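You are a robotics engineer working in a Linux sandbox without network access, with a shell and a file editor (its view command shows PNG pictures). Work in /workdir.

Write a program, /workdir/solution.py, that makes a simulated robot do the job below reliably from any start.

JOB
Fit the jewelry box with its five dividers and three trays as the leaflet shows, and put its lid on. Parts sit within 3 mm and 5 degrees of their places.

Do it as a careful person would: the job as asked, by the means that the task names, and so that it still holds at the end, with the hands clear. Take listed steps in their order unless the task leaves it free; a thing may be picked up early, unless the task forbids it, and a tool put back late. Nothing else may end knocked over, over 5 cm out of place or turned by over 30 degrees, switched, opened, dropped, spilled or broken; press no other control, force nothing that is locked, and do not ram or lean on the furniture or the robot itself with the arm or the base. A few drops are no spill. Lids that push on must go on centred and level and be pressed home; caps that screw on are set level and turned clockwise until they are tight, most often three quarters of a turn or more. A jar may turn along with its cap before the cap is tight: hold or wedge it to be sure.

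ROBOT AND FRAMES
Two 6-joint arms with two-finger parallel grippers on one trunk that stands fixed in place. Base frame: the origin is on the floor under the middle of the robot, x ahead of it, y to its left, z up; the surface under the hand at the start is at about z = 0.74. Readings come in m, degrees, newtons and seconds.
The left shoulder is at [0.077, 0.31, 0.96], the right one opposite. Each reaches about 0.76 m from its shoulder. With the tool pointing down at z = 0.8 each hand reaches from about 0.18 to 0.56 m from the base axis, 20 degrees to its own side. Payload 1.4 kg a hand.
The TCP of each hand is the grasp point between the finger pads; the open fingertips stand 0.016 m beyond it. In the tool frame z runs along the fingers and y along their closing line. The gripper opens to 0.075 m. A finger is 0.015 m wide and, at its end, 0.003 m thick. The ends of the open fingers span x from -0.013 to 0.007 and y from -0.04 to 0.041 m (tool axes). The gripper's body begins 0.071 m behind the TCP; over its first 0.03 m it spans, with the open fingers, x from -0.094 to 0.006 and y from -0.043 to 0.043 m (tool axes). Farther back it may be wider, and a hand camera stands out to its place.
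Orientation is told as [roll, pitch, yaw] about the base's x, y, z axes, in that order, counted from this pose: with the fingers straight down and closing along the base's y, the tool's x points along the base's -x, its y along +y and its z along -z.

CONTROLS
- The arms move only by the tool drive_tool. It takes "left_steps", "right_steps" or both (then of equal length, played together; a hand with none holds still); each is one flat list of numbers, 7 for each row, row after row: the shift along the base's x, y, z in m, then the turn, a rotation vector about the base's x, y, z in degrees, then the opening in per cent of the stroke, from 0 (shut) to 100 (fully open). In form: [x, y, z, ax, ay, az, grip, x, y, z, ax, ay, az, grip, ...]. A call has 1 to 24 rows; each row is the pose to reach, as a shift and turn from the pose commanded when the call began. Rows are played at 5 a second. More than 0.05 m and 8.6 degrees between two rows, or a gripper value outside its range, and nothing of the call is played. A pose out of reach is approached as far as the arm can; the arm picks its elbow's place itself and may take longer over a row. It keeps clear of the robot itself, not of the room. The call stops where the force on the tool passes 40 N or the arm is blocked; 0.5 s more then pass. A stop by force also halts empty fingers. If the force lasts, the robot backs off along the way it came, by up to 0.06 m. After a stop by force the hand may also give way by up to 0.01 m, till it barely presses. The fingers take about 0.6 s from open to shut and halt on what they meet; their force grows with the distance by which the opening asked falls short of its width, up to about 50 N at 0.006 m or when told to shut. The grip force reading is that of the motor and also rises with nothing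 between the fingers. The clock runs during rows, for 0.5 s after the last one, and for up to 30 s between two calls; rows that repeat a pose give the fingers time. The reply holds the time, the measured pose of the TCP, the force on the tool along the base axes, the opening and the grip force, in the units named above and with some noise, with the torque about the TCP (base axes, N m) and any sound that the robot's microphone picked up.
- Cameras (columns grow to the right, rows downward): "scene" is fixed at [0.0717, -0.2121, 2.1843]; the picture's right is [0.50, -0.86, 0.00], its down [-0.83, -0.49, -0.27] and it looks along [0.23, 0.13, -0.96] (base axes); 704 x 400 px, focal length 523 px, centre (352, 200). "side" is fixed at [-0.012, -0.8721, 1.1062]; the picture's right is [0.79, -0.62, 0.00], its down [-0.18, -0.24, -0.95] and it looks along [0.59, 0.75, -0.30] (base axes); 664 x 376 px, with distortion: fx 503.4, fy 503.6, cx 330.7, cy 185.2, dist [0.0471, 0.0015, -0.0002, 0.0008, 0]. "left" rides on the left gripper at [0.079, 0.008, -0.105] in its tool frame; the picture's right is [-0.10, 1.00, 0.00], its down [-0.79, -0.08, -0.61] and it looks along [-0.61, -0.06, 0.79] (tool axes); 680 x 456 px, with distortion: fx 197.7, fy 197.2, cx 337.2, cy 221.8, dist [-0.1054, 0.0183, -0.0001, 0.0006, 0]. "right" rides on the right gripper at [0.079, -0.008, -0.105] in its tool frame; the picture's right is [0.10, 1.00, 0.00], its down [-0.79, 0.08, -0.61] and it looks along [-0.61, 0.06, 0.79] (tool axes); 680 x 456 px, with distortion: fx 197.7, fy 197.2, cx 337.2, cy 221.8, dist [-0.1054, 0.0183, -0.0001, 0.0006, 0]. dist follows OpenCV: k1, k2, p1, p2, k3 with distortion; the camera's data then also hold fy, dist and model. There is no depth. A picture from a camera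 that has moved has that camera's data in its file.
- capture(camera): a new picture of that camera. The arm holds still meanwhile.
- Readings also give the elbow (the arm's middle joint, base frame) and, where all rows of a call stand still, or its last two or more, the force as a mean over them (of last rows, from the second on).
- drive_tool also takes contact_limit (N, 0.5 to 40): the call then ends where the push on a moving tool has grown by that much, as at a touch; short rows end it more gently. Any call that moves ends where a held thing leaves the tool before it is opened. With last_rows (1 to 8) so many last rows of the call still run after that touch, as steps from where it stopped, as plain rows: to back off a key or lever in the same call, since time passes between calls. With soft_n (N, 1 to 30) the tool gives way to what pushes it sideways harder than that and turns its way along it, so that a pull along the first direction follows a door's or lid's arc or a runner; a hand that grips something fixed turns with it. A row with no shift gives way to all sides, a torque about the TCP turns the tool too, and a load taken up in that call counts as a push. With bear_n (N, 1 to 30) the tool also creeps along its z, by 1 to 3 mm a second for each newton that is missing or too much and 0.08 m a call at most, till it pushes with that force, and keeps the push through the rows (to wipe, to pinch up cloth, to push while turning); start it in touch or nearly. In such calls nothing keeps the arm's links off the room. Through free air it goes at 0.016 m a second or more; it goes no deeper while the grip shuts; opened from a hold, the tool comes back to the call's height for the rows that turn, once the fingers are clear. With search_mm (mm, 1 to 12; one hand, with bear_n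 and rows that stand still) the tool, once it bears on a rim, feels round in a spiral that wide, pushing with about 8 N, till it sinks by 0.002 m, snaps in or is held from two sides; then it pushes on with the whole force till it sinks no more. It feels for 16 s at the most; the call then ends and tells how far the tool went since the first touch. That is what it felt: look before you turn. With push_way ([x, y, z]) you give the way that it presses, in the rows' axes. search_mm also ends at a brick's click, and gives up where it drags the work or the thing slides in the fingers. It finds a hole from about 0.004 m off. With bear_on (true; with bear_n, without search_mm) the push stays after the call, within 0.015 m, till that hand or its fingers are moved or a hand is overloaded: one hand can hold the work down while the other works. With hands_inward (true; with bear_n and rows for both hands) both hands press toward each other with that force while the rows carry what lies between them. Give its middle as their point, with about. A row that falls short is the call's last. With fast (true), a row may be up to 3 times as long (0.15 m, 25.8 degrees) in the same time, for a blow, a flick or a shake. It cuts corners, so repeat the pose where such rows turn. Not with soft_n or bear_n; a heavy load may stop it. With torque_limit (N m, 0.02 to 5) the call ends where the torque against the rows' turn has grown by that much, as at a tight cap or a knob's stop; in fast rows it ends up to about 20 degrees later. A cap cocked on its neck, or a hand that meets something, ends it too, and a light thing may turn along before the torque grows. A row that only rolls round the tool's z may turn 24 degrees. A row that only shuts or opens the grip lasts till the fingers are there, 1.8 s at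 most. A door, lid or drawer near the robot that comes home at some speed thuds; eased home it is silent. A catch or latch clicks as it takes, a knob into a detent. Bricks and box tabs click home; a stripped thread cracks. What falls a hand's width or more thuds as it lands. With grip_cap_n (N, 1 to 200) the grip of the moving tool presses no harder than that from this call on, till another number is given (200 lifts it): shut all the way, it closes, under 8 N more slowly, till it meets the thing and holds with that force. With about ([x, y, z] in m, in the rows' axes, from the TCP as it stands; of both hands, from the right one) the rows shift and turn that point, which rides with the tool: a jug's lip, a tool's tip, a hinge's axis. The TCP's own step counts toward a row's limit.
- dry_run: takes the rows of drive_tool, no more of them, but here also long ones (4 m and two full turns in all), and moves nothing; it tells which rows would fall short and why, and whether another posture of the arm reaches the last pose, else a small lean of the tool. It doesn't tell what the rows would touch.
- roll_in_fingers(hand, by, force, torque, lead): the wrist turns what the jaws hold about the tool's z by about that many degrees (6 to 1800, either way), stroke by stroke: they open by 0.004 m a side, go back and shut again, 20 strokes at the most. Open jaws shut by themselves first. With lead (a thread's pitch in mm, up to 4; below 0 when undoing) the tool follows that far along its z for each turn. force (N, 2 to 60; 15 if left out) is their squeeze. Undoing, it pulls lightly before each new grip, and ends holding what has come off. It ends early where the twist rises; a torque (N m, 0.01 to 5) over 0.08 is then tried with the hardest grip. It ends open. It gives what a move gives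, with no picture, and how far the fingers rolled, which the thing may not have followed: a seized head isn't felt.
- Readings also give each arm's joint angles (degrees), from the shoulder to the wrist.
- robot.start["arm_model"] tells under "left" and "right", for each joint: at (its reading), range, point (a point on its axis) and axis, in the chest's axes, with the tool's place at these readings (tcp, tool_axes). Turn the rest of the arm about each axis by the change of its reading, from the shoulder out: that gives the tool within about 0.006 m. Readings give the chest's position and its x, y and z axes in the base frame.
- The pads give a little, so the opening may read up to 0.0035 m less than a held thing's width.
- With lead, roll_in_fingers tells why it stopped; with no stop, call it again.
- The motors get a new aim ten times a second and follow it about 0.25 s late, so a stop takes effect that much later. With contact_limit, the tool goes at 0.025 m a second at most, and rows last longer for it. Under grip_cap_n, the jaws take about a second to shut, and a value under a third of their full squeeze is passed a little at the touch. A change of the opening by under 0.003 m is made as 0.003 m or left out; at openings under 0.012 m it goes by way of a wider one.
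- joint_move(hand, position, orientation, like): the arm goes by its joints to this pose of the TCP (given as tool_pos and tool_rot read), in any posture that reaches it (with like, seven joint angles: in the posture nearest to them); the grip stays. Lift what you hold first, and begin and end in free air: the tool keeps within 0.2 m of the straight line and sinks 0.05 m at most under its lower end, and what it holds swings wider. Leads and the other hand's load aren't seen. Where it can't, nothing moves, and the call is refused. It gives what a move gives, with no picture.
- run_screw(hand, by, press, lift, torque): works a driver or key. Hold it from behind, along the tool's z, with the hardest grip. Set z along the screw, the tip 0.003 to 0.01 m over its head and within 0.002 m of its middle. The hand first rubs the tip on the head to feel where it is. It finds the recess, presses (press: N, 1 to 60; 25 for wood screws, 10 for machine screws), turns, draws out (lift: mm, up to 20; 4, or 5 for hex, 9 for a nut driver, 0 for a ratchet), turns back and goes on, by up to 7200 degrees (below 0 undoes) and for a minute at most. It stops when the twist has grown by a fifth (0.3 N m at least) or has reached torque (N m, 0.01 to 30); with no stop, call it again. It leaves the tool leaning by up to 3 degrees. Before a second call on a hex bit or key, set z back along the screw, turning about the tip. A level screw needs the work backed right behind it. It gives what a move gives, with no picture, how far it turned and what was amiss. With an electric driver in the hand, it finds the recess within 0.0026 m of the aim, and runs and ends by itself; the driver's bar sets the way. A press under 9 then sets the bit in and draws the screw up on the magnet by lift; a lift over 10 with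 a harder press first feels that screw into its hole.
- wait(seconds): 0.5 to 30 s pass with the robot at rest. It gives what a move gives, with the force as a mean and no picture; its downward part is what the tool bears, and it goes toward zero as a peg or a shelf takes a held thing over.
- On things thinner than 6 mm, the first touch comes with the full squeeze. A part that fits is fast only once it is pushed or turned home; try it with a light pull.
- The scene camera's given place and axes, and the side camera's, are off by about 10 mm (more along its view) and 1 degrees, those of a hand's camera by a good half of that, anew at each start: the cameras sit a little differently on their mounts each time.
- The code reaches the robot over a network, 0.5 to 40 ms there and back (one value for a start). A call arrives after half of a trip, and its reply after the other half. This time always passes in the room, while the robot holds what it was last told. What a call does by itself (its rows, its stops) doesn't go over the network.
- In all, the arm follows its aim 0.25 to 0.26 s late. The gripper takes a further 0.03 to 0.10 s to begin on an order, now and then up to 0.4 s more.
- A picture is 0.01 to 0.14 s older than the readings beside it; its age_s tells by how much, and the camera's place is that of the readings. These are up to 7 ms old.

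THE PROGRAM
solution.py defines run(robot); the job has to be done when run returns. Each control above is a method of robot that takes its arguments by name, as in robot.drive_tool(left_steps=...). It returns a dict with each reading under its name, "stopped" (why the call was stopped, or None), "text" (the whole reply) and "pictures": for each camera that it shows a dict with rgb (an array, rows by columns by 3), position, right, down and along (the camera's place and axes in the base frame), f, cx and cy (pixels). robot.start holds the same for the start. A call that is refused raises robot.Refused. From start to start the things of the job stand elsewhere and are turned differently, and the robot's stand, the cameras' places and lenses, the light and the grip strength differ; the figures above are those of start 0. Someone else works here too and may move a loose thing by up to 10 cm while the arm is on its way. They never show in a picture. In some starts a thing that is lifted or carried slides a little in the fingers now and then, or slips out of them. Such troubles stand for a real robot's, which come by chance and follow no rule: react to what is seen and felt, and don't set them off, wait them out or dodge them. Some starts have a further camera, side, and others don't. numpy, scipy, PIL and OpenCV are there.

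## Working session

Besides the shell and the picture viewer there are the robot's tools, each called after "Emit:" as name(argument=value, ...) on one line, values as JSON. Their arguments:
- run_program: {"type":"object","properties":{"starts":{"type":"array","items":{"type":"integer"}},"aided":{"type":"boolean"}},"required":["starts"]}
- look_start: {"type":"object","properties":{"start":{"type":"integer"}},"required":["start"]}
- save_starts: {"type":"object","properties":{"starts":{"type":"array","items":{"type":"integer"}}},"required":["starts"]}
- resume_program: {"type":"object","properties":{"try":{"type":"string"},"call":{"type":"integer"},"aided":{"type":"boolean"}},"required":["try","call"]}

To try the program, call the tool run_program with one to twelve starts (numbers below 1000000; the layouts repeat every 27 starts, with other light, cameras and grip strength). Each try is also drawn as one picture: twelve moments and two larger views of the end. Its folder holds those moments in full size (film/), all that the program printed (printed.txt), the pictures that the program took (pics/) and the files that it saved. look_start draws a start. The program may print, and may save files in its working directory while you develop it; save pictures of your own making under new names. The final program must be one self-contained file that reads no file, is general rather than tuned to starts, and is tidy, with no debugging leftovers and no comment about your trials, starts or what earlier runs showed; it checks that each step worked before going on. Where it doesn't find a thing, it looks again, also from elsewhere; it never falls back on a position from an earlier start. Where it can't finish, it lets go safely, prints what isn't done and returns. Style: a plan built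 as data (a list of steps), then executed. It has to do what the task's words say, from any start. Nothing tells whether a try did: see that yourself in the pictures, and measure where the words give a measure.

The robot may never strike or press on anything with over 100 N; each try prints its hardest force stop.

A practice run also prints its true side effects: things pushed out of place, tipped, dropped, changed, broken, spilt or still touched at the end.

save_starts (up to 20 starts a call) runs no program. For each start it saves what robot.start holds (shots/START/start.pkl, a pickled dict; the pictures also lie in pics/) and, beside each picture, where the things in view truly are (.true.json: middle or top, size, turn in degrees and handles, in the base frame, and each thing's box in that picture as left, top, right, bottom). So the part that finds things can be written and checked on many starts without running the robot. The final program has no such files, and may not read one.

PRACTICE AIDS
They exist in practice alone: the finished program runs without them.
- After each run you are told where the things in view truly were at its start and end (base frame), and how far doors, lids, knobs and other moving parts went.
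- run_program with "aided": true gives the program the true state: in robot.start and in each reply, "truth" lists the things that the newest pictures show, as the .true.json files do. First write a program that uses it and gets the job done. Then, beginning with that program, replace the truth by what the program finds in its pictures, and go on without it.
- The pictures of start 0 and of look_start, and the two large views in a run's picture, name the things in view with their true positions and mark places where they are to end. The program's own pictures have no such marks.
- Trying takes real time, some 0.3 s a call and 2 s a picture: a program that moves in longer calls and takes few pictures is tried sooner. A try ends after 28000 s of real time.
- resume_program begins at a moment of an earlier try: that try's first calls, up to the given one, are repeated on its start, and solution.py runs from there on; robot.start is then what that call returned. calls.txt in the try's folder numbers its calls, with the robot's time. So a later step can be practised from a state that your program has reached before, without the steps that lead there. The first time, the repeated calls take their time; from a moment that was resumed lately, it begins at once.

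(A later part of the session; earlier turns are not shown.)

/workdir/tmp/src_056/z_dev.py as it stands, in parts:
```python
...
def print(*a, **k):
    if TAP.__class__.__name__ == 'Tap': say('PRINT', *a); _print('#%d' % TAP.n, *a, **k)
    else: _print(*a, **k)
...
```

Emit:
run_program(starts=[2022,2023,2024,2025,2026,2027,2028,2029,2030,2031,2032,2033], aided=false)

```text
start 2022: the program ran to its end; ended at 924 s after 881 calls; force stops 0; side effects: none; picture: runs/056_start2022/film.png
truly, at the start (base frame, m): jewelry box middle [0.466, 0.037, 0.771], turned -97.0 degrees; long divider middle [0.544, 0.347, 0.763], turned -100.0 degrees; long divider middle [0.591, 0.339, 0.763], turned -100.0 degrees; short divider middle [0.402, 0.371, 0.763], turned -100.0 degrees; short divider middle [0.449, 0.363, 0.763], turned -100.0 degrees; short divider middle [0.496, 0.355, 0.763], turned -100.0 degrees; red-lined tray middle [0.395, -0.401, 0.758], turned 178.0 degrees; green-lined tray middle [0.413, -0.119, 0.755], turned 89.0 degrees; blue-lined tray middle [0.415, -0.276, 0.758], turned -92.0 degrees; jewelry box lid middle [0.573, -0.253, 0.766], turned 79.0 degrees; tray board middle [0.497, -0.28, 0.744], turned -92.0 degrees; divider board middle [0.52, 0.351, 0.749], turned -100.0 degrees
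truly, at the end (base frame, m): jewelry box middle [0.388, 0.022, 0.771], turned -90.0 degrees; long divider middle [0.409, 0.022, 0.762], turned 90.0 degrees; long divider middle [0.368, 0.022, 0.762], turned -90.0 degrees; short divider middle [0.388, -0.023, 0.762], turned 180.0 degrees; short divider middle [0.389, 0.022, 0.762], turned 180.0 degrees; short divider middle [0.389, 0.067, 0.762], turned 179.0 degrees; red-lined tray middle [0.389, 0.082, 0.785], turned -90.0 degrees; green-lined tray middle [0.388, 0.022, 0.785], turned 90.0 degrees; blue-lined tray middle [0.388, -0.036, 0.785], turned -90.0 degrees; jewelry box lid middle [0.389, 0.022, 0.814], turned 90.0 degrees; divider board middle [0.52, 0.351, 0.749], turned -100.0 degrees; tray board middle [0.497, -0.28, 0.744], turned -92.0 degrees
put the green tray in the middle: the green is not where it was
put the green tray in the middle: the green is not where it was
put the green tray in the middle: the green is not where it was
done

start 2023: the program ran to its end; ended at 948 s after 920 calls; force stops 0; side effects: none; picture: runs/056_start2023/film.png
truly, at the start (base frame, m): jewelry box middle [0.549, 0.094, 0.771], turned -113.0 degrees; long divider middle [0.617, 0.384, 0.763], turned -90.0 degrees; long divider middle [0.665, 0.384, 0.763], turned -90.0 degrees; short divider middle [0.473, 0.385, 0.763], turned -90.0 degrees; short divider middle [0.521, 0.384, 0.763], turned -90.0 degrees; short divider middle [0.569, 0.384, 0.763], turned -90.0 degrees; red-lined tray middle [0.368, -0.313, 0.756], turned -96.0 degrees; green-lined tray middle [0.36, -0.041, 0.753], turned 86.0 degrees; blue-lined tray middle [0.45, -0.182, 0.758], turned 72.0 degrees;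 jewelry box lid middle [0.7, -0.264, 0.766], turned 27.0 degrees; tray board middle [0.548, -0.222, 0.744], turned -94.0 degrees; divider board middle [0.593, 0.384, 0.749], turned -90.0 degrees
truly, at the end (base frame, m): jewelry box middle [0.349, 0.122, 0.771], turned -103.0 degrees; long divider middle [0.37, 0.117, 0.762], turned -103.0 degrees; long divider middle [0.33, 0.127, 0.762], turned -103.0 degrees; short divider middle [0.34, 0.078, 0.762], turned 167.0 degrees; short divider middle [0.35, 0.122, 0.762], turned 167.0 degrees; short divider middle [0.36, 0.166, 0.762], turned 167.0 degrees; red-lined tray middle [0.363, 0.18, 0.785], turned -103.0 degrees; green-lined tray middle [0.35, 0.121, 0.785], turned 78.0 degrees; blue-lined tray middle [0.337, 0.063, 0.785], turned 77.0 degrees; jewelry box lid middle [0.349, 0.122, 0.814], turned 77.0 degrees; divider board middle [0.584, 0.384, 0.749], turned -90.0 degrees
put the green tray in the middle: the green does not sit in its place
put the blue tray on the right: the blue is not where it was
done

start 2024: the program ran to its end; ended at 790 s after 798 calls; force stops 0; side effects: none; picture: runs/056_start2024/film.png
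truly, at the start (base frame, m): jewelry box middle [0.48, 0.145, 0.771], turned -109.0 degrees; long divider middle [0.565, 0.462, 0.763], turned -92.0 degrees; long divider middle [0.613, 0.461, 0.763], turned -92.0 degrees; short divider middle [0.422, 0.467, 0.763], turned -92.0 degrees; short divider middle [0.47, 0.466, 0.763], turned -92.0 degrees; short divider middle [0.518, 0.464, 0.763], turned -92.0 degrees; red-lined tray middle [0.463, -0.182, 0.758], turned 152.0 degrees; green-lined tray middle [0.322, -0.074, 0.749], turned -174.0 degrees; blue-lined tray middle [0.572, -0.036, 0.758], turned 113.0 degrees; jewelry box lid middle [0.668, -0.206, 0.766], turned 8.0 degrees; tray board middle [0.543, -0.15, 0.744], turned -89.0 degrees; divider board middle [0.541, 0.463, 0.749], turned -92.0 degrees
truly, at the end (base frame, m): jewelry box middle [0.327, 0.095, 0.771], turned -89.0 degrees; long divider middle [0.348, 0.095, 0.762], turned -88.0 degrees; long divider middle [0.307, 0.094, 0.762], turned -88.0 degrees; short divider middle [0.328, 0.05, 0.762], turned -179.0 degrees; short divider middle [0.327, 0.095, 0.762], turned -179.0 degrees; short divider middle [0.326, 0.139, 0.762], turned -179.0 degrees; red-lined tray middle [0.326, 0.154, 0.785], turned -89.0 degrees; green-lined tray middle [0.327, 0.095, 0.785], turned 91.0 degrees; blue-lined tray middle [0.329, 0.035, 0.785], turned 91.0 degrees; jewelry box lid middle [0.327, 0.095, 0.814], turned 91.0 degrees; divider board middle [0.544, 0.463, 0.749], turned -92.0 degrees
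done

start 2025: the program ran to its end; ended at 864 s after 864 calls; force stops 0; side effects: none; picture: runs/056_start2025/film.png
truly, at the start (base frame, m): jewelry box middle [0.486, -0.009, 0.771], turned -102.0 degrees; long divider middle [0.557, 0.311, 0.763], turned -97.0 degrees; long divider middle [0.604, 0.306, 0.763], turned -97.0 degrees; short divider middle [0.414, 0.328, 0.763], turned -97.0 degrees; short divider middle [0.461, 0.322, 0.763], turned -97.0 degrees; short divider middle [0.509, 0.317, 0.763], turned -97.0 degrees; red-lined tray middle [0.432, -0.477, 0.756], turned -172.0 degrees; green-lined tray middle [0.54, -0.197, 0.758], turned -105.0 degrees; blue-lined tray middle [0.392, -0.286, 0.758], turned -50.0 degrees; jewelry box lid middle [0.648, -0.368, 0.766], turned 12.0 degrees; divider board middle [0.533, 0.314, 0.749], turned -97.0 degrees; tray board middle [0.52, -0.313, 0.744], turned -87.0 degrees
truly, at the end (base frame, m): jewelry box middle [0.407, -0.007, 0.771], turned -101.0 degrees; long divider middle [0.427, -0.011, 0.762], turned 79.0 degrees; long divider middle [0.387, -0.003, 0.762], turned -101.0 degrees; short divider middle [0.398, -0.051, 0.762], turned 169.0 degrees; short divider middle [0.407, -0.007, 0.762], turned 169.0 degrees; short divider middle [0.416, 0.038, 0.762], turned 169.0 degrees; red-lined tray middle [0.418, 0.051, 0.785], turned -101.0 degrees; green-lined tray middle [0.407, -0.007, 0.785], turned -101.0 degrees; blue-lined tray middle [0.396, -0.065, 0.785], turned 79.0 degrees; jewelry box lid middle [0.407, -0.007, 0.814], turned 79.0 degrees; tray board middle [0.52, -0.313, 0.744], turned -87.0 degrees; divider board middle [0.535, 0.314, 0.749], turned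 -97.0 degrees
put the lid on: the right arm stopped: stopped in row 11 (right hand): the held thing left the tool; the commanded pose is now the measured one
put the lid on: the right arm stopped: stopped in row 4 (right hand): the held thing left the tool; the commanded pose is now the measured one
done

start 2026: the program ran to its end; ended at 752 s after 772 calls; force stops 0; side effects: none; picture: runs/056_start2026/film.png
truly, at the start (base frame, m): jewelry box middle [0.503, 0.11, 0.771], turned -72.0 degrees; long divider middle [0.594, 0.389, 0.763], turned -92.0 degrees; long divider middle [0.642, 0.387, 0.763], turned -92.0 degrees; short divider middle [0.45, 0.395, 0.763], turned -92.0 degrees; short divider middle [0.498, 0.393, 0.763], turned -92.0 degrees; short divider middle [0.546, 0.391, 0.763], turned -92.0 degrees; red-lined tray middle [0.545, -0.28, 0.758], turned 35.0 degrees; green-lined tray middle [0.683, 0.01, 0.749], turned -117.0 degrees; blue-lined tray middle [0.471, -0.121, 0.758], turned 48.0 degrees; jewelry box lid middle [0.706, -0.259, 0.766], turned 78.0 degrees; tray board middle [0.579, -0.215, 0.744], turned -92.0 degrees; divider board middle [0.57, 0.39, 0.749], turned -92.0 degrees
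truly, at the end (base frame, m): jewelry box middle [0.374, 0.07, 0.771], turned -80.0 degrees; long divider middle [0.394, 0.073, 0.762], turned -80.0 degrees; long divider middle [0.354, 0.066, 0.762], turned -80.0 degrees; short divider middle [0.382, 0.026, 0.762], turned -170.0 degrees; short divider middle [0.374, 0.07, 0.762], turned -170.0 degrees; short divider middle [0.366, 0.114, 0.762], turned -170.0 degrees; red-lined tray middle [0.364, 0.129, 0.785], turned 101.0 degrees; green-lined tray middle [0.374, 0.071, 0.785], turned -79.0 degrees; blue-lined tray middle [0.384, 0.012, 0.785], turned 100.0 degrees; jewelry box lid middle [0.374, 0.07, 0.814], turned 100.0 degrees; divider board middle [0.571, 0.39, 0.749], turned -92.0 degrees
done

start 2027: the program ran to its end; ended at 880 s after 897 calls; force stops 0; side effects: none; picture: runs/056_start2027/film.png
truly, at the start (base frame, m): jewelry box middle [0.514, 0.123, 0.771], turned -97.0 degrees; long divider middle [0.542, 0.443, 0.763], turned -104.0 degrees; long divider middle [0.588, 0.431, 0.763], turned -104.0 degrees; short divider middle [0.402, 0.477, 0.763], turned -104.0 degrees; short divider middle [0.448, 0.465, 0.763], turned -104.0 degrees; short divider middle [0.495, 0.454, 0.763], turned -104.0 degrees; red-lined tray middle [0.319, 0.011, 0.754], turned 88.0 degrees; green-lined tray middle [0.347, -0.091, 0.757], turned -65.0 degrees; blue-lined tray middle [0.562, -0.108, 0.758], turned 162.0 degrees; jewelry box lid middle [0.386, -0.319, 0.764], turned -111.0 degrees; tray board middle [0.507, -0.162, 0.744], turned -93.0 degrees; divider board middle [0.518, 0.448, 0.749], turned -104.0 degrees
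truly, at the end (base frame, m): jewelry box middle [0.367, 0.091, 0.771], turned -90.0 degrees; long divider middle [0.387, 0.091, 0.762], turned 89.0 degrees; long divider middle [0.346, 0.092, 0.762], turned 89.0 degrees; short divider middle [0.367, 0.047, 0.762], turned 180.0 degrees; short divider middle [0.367, 0.091, 0.762], turned 180.0 degrees; short divider middle [0.367, 0.136, 0.762], turned 179.0 degrees; red-lined tray middle [0.368, 0.151, 0.785], turned -90.0 degrees; green-lined tray middle [0.367, 0.091, 0.785], turned -91.0 degrees; blue-lined tray middle [0.367, 0.031, 0.785], turned -90.0 degrees; jewelry box lid middle [0.367, 0.091, 0.814], turned -90.0 degrees; divider board middle [0.52, 0.448, 0.749], turned -104.0 degrees
done

start 2028: the program ran to its end; ended at 803 s after 825 calls; force stops 0; side effects: none; picture: runs/056_start2028/film.png
truly, at the start (base frame, m): jewelry box middle [0.455, 0.001, 0.771], turned -109.0 degrees; long divider middle [0.541, 0.309, 0.763], turned -92.0 degrees; long divider middle [0.589, 0.307, 0.763], turned -92.0 degrees; short divider middle [0.397, 0.313, 0.763], turned -92.0 degrees; short divider middle [0.445, 0.311, 0.763], turned -92.0 degrees; short divider middle [0.493, 0.31, 0.763], turned -92.0 degrees; red-lined tray middle [0.333, -0.467, 0.756], turned 180.0 degrees; green-lined tray middle [0.355, -0.231, 0.758], turned 130.0 degrees; blue-lined tray middle [0.413, -0.347, 0.758], turned -85.0 degrees; jewelry box lid middle [0.597, -0.353, 0.766], turned 11.0 degrees; divider board middle [0.517, 0.309, 0.749], turned -92.0 degrees; tray board middle [0.495, -0.34, 0.744], turned -85.0 degrees
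truly, at the end (base frame, m): jewelry box middle [0.386, -0.003, 0.771], turned -100.0 degrees; long divider middle [0.407, -0.006, 0.762], turned 80.0 degrees; long divider middle [0.366, 0.001, 0.762], turned -100.0 degrees; short divider middle [0.379, -0.047, 0.762], turned 170.0 degrees; short divider middle [0.387, -0.002, 0.762], turned 170.0 degrees; short divider middle [0.395, 0.042, 0.762], turned 170.0 degrees; red-lined tray middle [0.398, 0.056, 0.785], turned -100.0 degrees; green-lined tray middle [0.387, -0.003, 0.785], turned -101.0 degrees; blue-lined tray middle [0.376, -0.062, 0.785], turned -100.0 degrees; jewelry box lid middle [0.386, -0.002, 0.814], turned 79.0 degrees; tray board middle [0.495, -0.34, 0.744], turned -85.0 degrees; divider board middle [0.517, 0.309, 0.749], turned -92.0 degrees
done

start 2029: the program ran to its end; ended at 777 s after 790 calls; force stops 0; side effects: none; picture: runs/056_start2029/film.png
truly, at the start (base frame, m): jewelry box middle [0.485, 0.013, 0.771], turned -76.0 degrees; long divider middle [0.545, 0.294, 0.763], turned -95.0 degrees; long divider middle [0.593, 0.29, 0.763], turned -95.0 degrees; short divider middle [0.402, 0.306, 0.763], turned -95.0 degrees; short divider middle [0.45, 0.302, 0.763], turned -95.0 degrees; short divider middle [0.498, 0.298, 0.763], turned -95.0 degrees; red-lined tray middle [0.433, -0.411, 0.758], turned 165.0 degrees; green-lined tray middle [0.294, -0.125, 0.749], turned -29.0 degrees; blue-lined tray middle [0.432, -0.285, 0.758], turned -90.0 degrees; jewelry box lid middle [0.603, -0.244, 0.766], turned 82.0 degrees; tray board middle [0.514, -0.285, 0.744], turned -90.0 degrees; divider board middle [0.522, 0.296, 0.749], turned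 -95.0 degrees
truly, at the end (base frame, m): jewelry box middle [0.362, 0.045, 0.771], turned -99.0 degrees; long divider middle [0.382, 0.042, 0.762], turned 81.0 degrees; long divider middle [0.342, 0.048, 0.762], turned -99.0 degrees; short divider middle [0.354, 0.001, 0.762], turned 171.0 degrees; short divider middle [0.363, 0.045, 0.762], turned 171.0 degrees; short divider middle [0.37, 0.09, 0.762], turned 171.0 degrees; red-lined tray middle [0.372, 0.103, 0.785], turned -99.0 degrees; green-lined tray middle [0.362, 0.045, 0.785], turned -99.0 degrees; blue-lined tray middle [0.353, -0.013, 0.785], turned -99.0 degrees; jewelry box lid middle [0.363, 0.045, 0.814], turned 81.0 degrees; divider board middle [0.522, 0.296, 0.749], turned -95.0 degrees; tray board middle [0.514, -0.285, 0.744], turned -90.0 degrees
done

start 2030: the program ran to its end; ended at 891 s after 856 calls; force stops 0; side effects: none; picture: runs/056_start2030/film.png
truly, at the start (base frame, m): jewelry box middle [0.495, 0.058, 0.771], turned -68.0 degrees; long divider middle [0.545, 0.35, 0.763], turned -91.0 degrees; long divider middle [0.592, 0.349, 0.763], turned -91.0 degrees; short divider middle [0.401, 0.353, 0.763], turned -91.0 degrees; short divider middle [0.449, 0.352, 0.763], turned -91.0 degrees; short divider middle [0.497, 0.351, 0.763], turned -91.0 degrees; red-lined tray middle [0.38, -0.426, 0.754], turned 101.0 degrees; green-lined tray middle [0.474, -0.148, 0.758], turned -113.0 degrees; blue-lined tray middle [0.415, -0.291, 0.758], turned 37.0 degrees; jewelry box lid middle [0.631, -0.36, 0.766], turned -48.0 degrees; divider board middle [0.521, 0.351, 0.749], turned -91.0 degrees; tray board middle [0.516, -0.258, 0.744], turned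 -95.0 degrees
truly, at the end (base frame, m): jewelry box middle [0.407, 0.039, 0.771], turned -77.0 degrees; long divider middle [0.427, 0.044, 0.762], turned 103.0 degrees; long divider middle [0.387, 0.035, 0.762], turned 103.0 degrees; short divider middle [0.417, -0.004, 0.762], turned -167.0 degrees; short divider middle [0.407, 0.039, 0.762], turned -167.0 degrees; short divider middle [0.397, 0.084, 0.762], turned -167.0 degrees; red-lined tray middle [0.393, 0.098, 0.785], turned -77.0 degrees; green-lined tray middle [0.407, 0.039, 0.785], turned -77.0 degrees; blue-lined tray middle [0.42, -0.019, 0.785], turned 103.0 degrees; jewelry box lid middle [0.407, 0.04, 0.814], turned 103.0 degrees; divider board middle [0.523, 0.35, 0.749], turned -91.0 degrees; tray board middle [0.516, -0.258, 0.744], turned -95.0 degrees
put the blue tray on the right: the right arm stopped: stopped in row 4 (right hand): the held thing left the tool; the commanded pose is now the measured one
done

start 2031: the program ran to its end; ended at 809 s after 790 calls; force stops 0; side effects: none; picture: runs/056_start2031/film.png
truly, at the start (base frame, m): jewelry box middle [0.488, -0.006, 0.771], turned -121.0 degrees; long divider middle [0.552, 0.321, 0.763], turned -89.0 degrees; long divider middle [0.6, 0.322, 0.763], turned -89.0 degrees; short divider middle [0.408, 0.318, 0.763], turned -89.0 degrees; short divider middle [0.456, 0.319, 0.763], turned -89.0 degrees; short divider middle [0.504, 0.32, 0.763], turned -89.0 degrees; red-lined tray middle [0.444, -0.518, 0.749], turned -90.0 degrees; green-lined tray middle [0.325, -0.179, 0.754], turned 95.0 degrees; blue-lined tray middle [0.394, -0.328, 0.758], turned 74.0 degrees; jewelry box lid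 middle [0.691, -0.357, 0.765], turned -161.0 degrees; tray board middle [0.522, -0.314, 0.744], turned -90.0 degrees; divider board middle [0.528, 0.32, 0.749], turned -89.0 degrees
truly, at the end (base frame, m): jewelry box middle [0.401, 0.013, 0.771], turned -102.0 degrees; long divider middle [0.421, 0.008, 0.762], turned 78.0 degrees; long divider middle [0.381, 0.017, 0.762], turned 78.0 degrees; short divider middle [0.391, -0.031, 0.762], turned 168.0 degrees; short divider middle [0.401, 0.012, 0.762], turned 168.0 degrees; short divider middle [0.41, 0.057, 0.762], turned 168.0 degrees; red-lined tray middle [0.414, 0.071, 0.785], turned 78.0 degrees; green-lined tray middle [0.402, 0.012, 0.785], turned 78.0 degrees; blue-lined tray middle [0.389, -0.045, 0.785], turned 78.0 degrees; jewelry box lid middle [0.402, 0.013, 0.814], turned -102.0 degrees; divider board middle [0.528, 0.32, 0.749], turned -89.0 degrees; tray board middle [0.522, -0.314, 0.744], turned -90.0 degrees
slide the box within reach of both arms: the box is not where it was
done

start 2032: the program ran to its end; ended at 826 s after 827 calls; force stops 0; side effects: none; picture: runs/056_start2032/film.png
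truly, at the start (base frame, m): jewelry box middle [0.554, 0.078, 0.771], turned -104.0 degrees; long divider middle [0.602, 0.389, 0.763], turned -91.0 degrees; long divider middle [0.65, 0.388, 0.763], turned -91.0 degrees; short divider middle [0.458, 0.39, 0.763], turned -91.0 degrees; short divider middle [0.506, 0.389, 0.763], turned -91.0 degrees; short divider middle [0.554, 0.389, 0.763], turned -91.0 degrees; red-lined tray middle [0.491, -0.358, 0.758], turned 80.0 degrees; green-lined tray middle [0.381, -0.096, 0.754], turned -93.0 degrees; blue-lined tray middle [0.443, -0.235, 0.758], turned -2.0 degrees; jewelry box lid middle [0.721, -0.269, 0.766], turned 130.0 degrees; tray board middle [0.578, -0.224, 0.744], turned -91.0 degrees; divider board middle [0.578, 0.389, 0.749], turned -91.0 degrees
truly, at the end (base frame, m): jewelry box middle [0.359, 0.062, 0.771], turned -89.0 degrees; long divider middle [0.38, 0.062, 0.762], turned -89.0 degrees; long divider middle [0.339, 0.062, 0.762], turned -89.0 degrees; short divider middle [0.36, 0.017, 0.762], turned -179.0 degrees; short divider middle [0.359, 0.062, 0.762], turned -179.0 degrees; short divider middle [0.358, 0.107, 0.762], turned -180.0 degrees; red-lined tray middle [0.359, 0.122, 0.785], turned 91.0 degrees; green-lined tray middle [0.359, 0.061, 0.785], turned -89.0 degrees; blue-lined tray middle [0.36, 0.002, 0.785], turned 91.0 degrees; jewelry box lid middle [0.36, 0.062, 0.814], turned 91.0 degrees; divider board middle [0.575, 0.388, 0.749], turned -91.0 degrees
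done

start 2033: the program ran to its end; ended at 789 s after 849 calls; force stops 0; side effects: none; picture: runs/056_start2033/film.png
truly, at the start (base frame, m): jewelry box middle [0.516, 0.114, 0.771], turned -59.0 degrees; long divider middle [0.599, 0.417, 0.763], turned -84.0 degrees; long divider middle [0.647, 0.423, 0.763], turned -84.0 degrees; short divider middle [0.456, 0.402, 0.763], turned -84.0 degrees; short divider middle [0.504, 0.407, 0.763], turned -84.0 degrees; short divider middle [0.551, 0.412, 0.763], turned -84.0 degrees; red-lined tray middle [0.451, -0.348, 0.758], turned -148.0 degrees; green-lined tray middle [0.625, -0.09, 0.755], turned -93.0 degrees; blue-lined tray middle [0.44, -0.175, 0.758], turned 78.0 degrees; jewelry box lid middle [0.629, -0.291, 0.766], turned 73.0 degrees; tray board middle [0.544, -0.234, 0.744], turned -98.0 degrees; divider board middle [0.575, 0.415, 0.749], turned -84.0 degrees
truly, at the end (base frame, m): jewelry box middle [0.391, 0.043, 0.771], turned -88.0 degrees; long divider middle [0.411, 0.044, 0.762], turned -88.0 degrees; long divider middle [0.37, 0.043, 0.762], turned -88.0 degrees; short divider middle [0.393, -0.002, 0.762], turned -178.0 degrees; short divider middle [0.39, 0.044, 0.762], turned -178.0 degrees; short divider middle [0.389, 0.088, 0.762], turned -178.0 degrees; red-lined tray middle [0.389, 0.103, 0.785], turned -88.0 degrees; green-lined tray middle [0.391, 0.043, 0.785], turned -88.0 degrees; blue-lined tray middle [0.393, -0.016, 0.785], turned 92.0 degrees; jewelry box lid middle [0.392, 0.043, 0.814], turned 92.0 degrees; divider board middle [0.57, 0.414, 0.749], turned -84.0 degrees; tray board middle [0.544, -0.234, 0.744], turned -98.0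 degrees
done
```

```bash
cd /workdir && cmp solution.py runs/056_start2033/solution.py && echo "solution.py is the tested file" && python - <<'EOF'
import numpy as np
# x, y (mm), yaw of: box, long, long, short, short, short, red, green, blue, lid (the true end lines of the run)
E={
2022:[(388,22,-90),(409,22,90),(368,22,-90),(388,-23,180),(389,22,180),(389,67,179),(389,82,-90),(388,22,90),(388,-36,-90),(389,22,90)],
2023:[(349,122,-103),(370,117,-103),(330,127,-103),(340,78,167),(350,122,167),(360,166,167),(363,180,-103),(350,121,78),(337,63,77),(349,122,77)],
2024:[(327,95,-89),(348,95,-88),(307,94,-88),(328,50,-179),(327,95,-179),(326,139,-179),(326,154,-89),(327,95,91),(329,35,91),(327,95,91)],
2025:[(407,-7,-101),(427,-11,79),(387,-3,-101),(398,-51,169),(407,-7,169),(416,38,169),(418,51,-101),(407,-7,-101),(396,-65,79),(407,-7,79)],
2026:[(374,70,-80),(394,73,-80),(354,66,-80),(382,26,-170),(374,70,-170),(366,114,-170),(364,129,101),(374,71,-79),(384,12,100),(374,70,100)],
2027:[(367,91,-90),(387,91,89),(346,92,89),(367,47,180),(367,91,180),(367,136,179),(368,151,-90),(367,91,-91),(367,31,-90),(367,91,-90)],
2028:[(386,-3,-100),(407,-6,80),(366,1,-100),(379,-47,170),(387,-2,170),(395,42,170),(398,56,-100),(387,-3,-101),(376,-62,-100),(386,-2,79)],
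2029:[(362,45,-99),(382,42,81),(342,48,-99),(354,1,171),(363,45,171),(370,90,171),(372,103,-99),(362,45,-99),(353,-13,-99),(363,45,81)],
2030:[(407,39,-77),(427,44,103),(387,35,103),(417,-4,-167),(407,39,-167),(397,84,-167),(393,98,-77),(407,39,-77),(420,-19,103),(407,40,103)],
2031:[(401,13,-102),(421,8,78),(381,17,78),(391,-31,168),(401,12,168),(410,57,168),(414,71,78),(402,12,78),(389,-45,78),(402,13,-102)],
2032:[(359,62,-89),(380,62,-89),(339,62,-89),(360,17,-179),(359,62,-179),(358,107,-180),(359,122,91),(359,61,-89),(360,2,91),(360,62,91)],
2033:[(391,43,-88),(411,44,-88),(370,43,-88),(393,-2,-178),(390,44,-178),(389,88,-178),(389,103,-88),(391,43,-88),(393,-16,92),(392,43,92)]}
P=np.array([(0,20.5,0),(0,-20.5,0),(45,0,90),(0,0,90),(-45,0,90),(-59.5,0,0),(0,0,0),(59.5,0,0),(0,0,0)])
for k,v in E.items():
    v=np.array(v,float); a=np.radians(v[0,2]); R=np.array([[np.cos(a),-np.sin(a)],[np.sin(a),np.cos(a)]])
    d=np.linalg.norm((v[1:,:2]-v[0,:2])@R-P[:,:2],axis=1); t=abs((v[1:,2]-v[0,2]-P[:,2]+90)%180-90)
    print(k,'worst %.1f mm, %.0f deg'%(d.max(),t.max()))
EOF
```

```text
solution.py is the tested file
2022 worst 1.5 mm, 1 deg
2023 worst 1.7 mm, 1 deg
2024 worst 1.1 mm, 1 deg
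2025 worst 0.9 mm, 0 deg
2026 worst 1.0 mm, 1 deg
2027 worst 1.1 mm, 1 deg
2028 worst 1.7 mm, 1 deg
2029 worst 1.1 mm, 0 deg
2030 worst 1.2 mm, 0 deg
2031 worst 1.4 mm, 0 deg
2032 worst 1.2 mm, 1 deg
2033 worst 1.4 mm, 0 deg
```

View /workdir/runs/056_start2025/film.png

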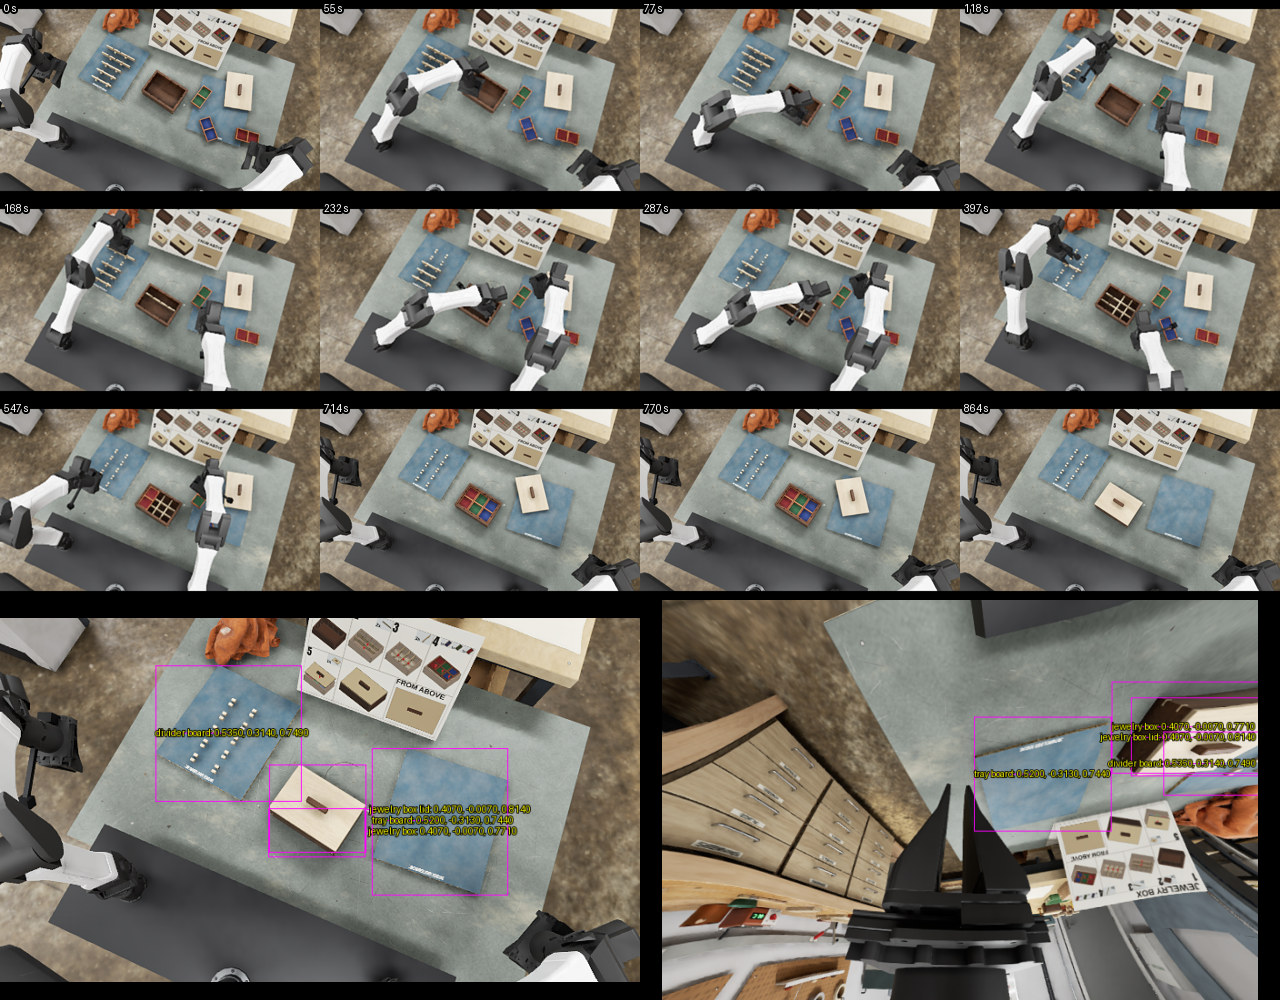

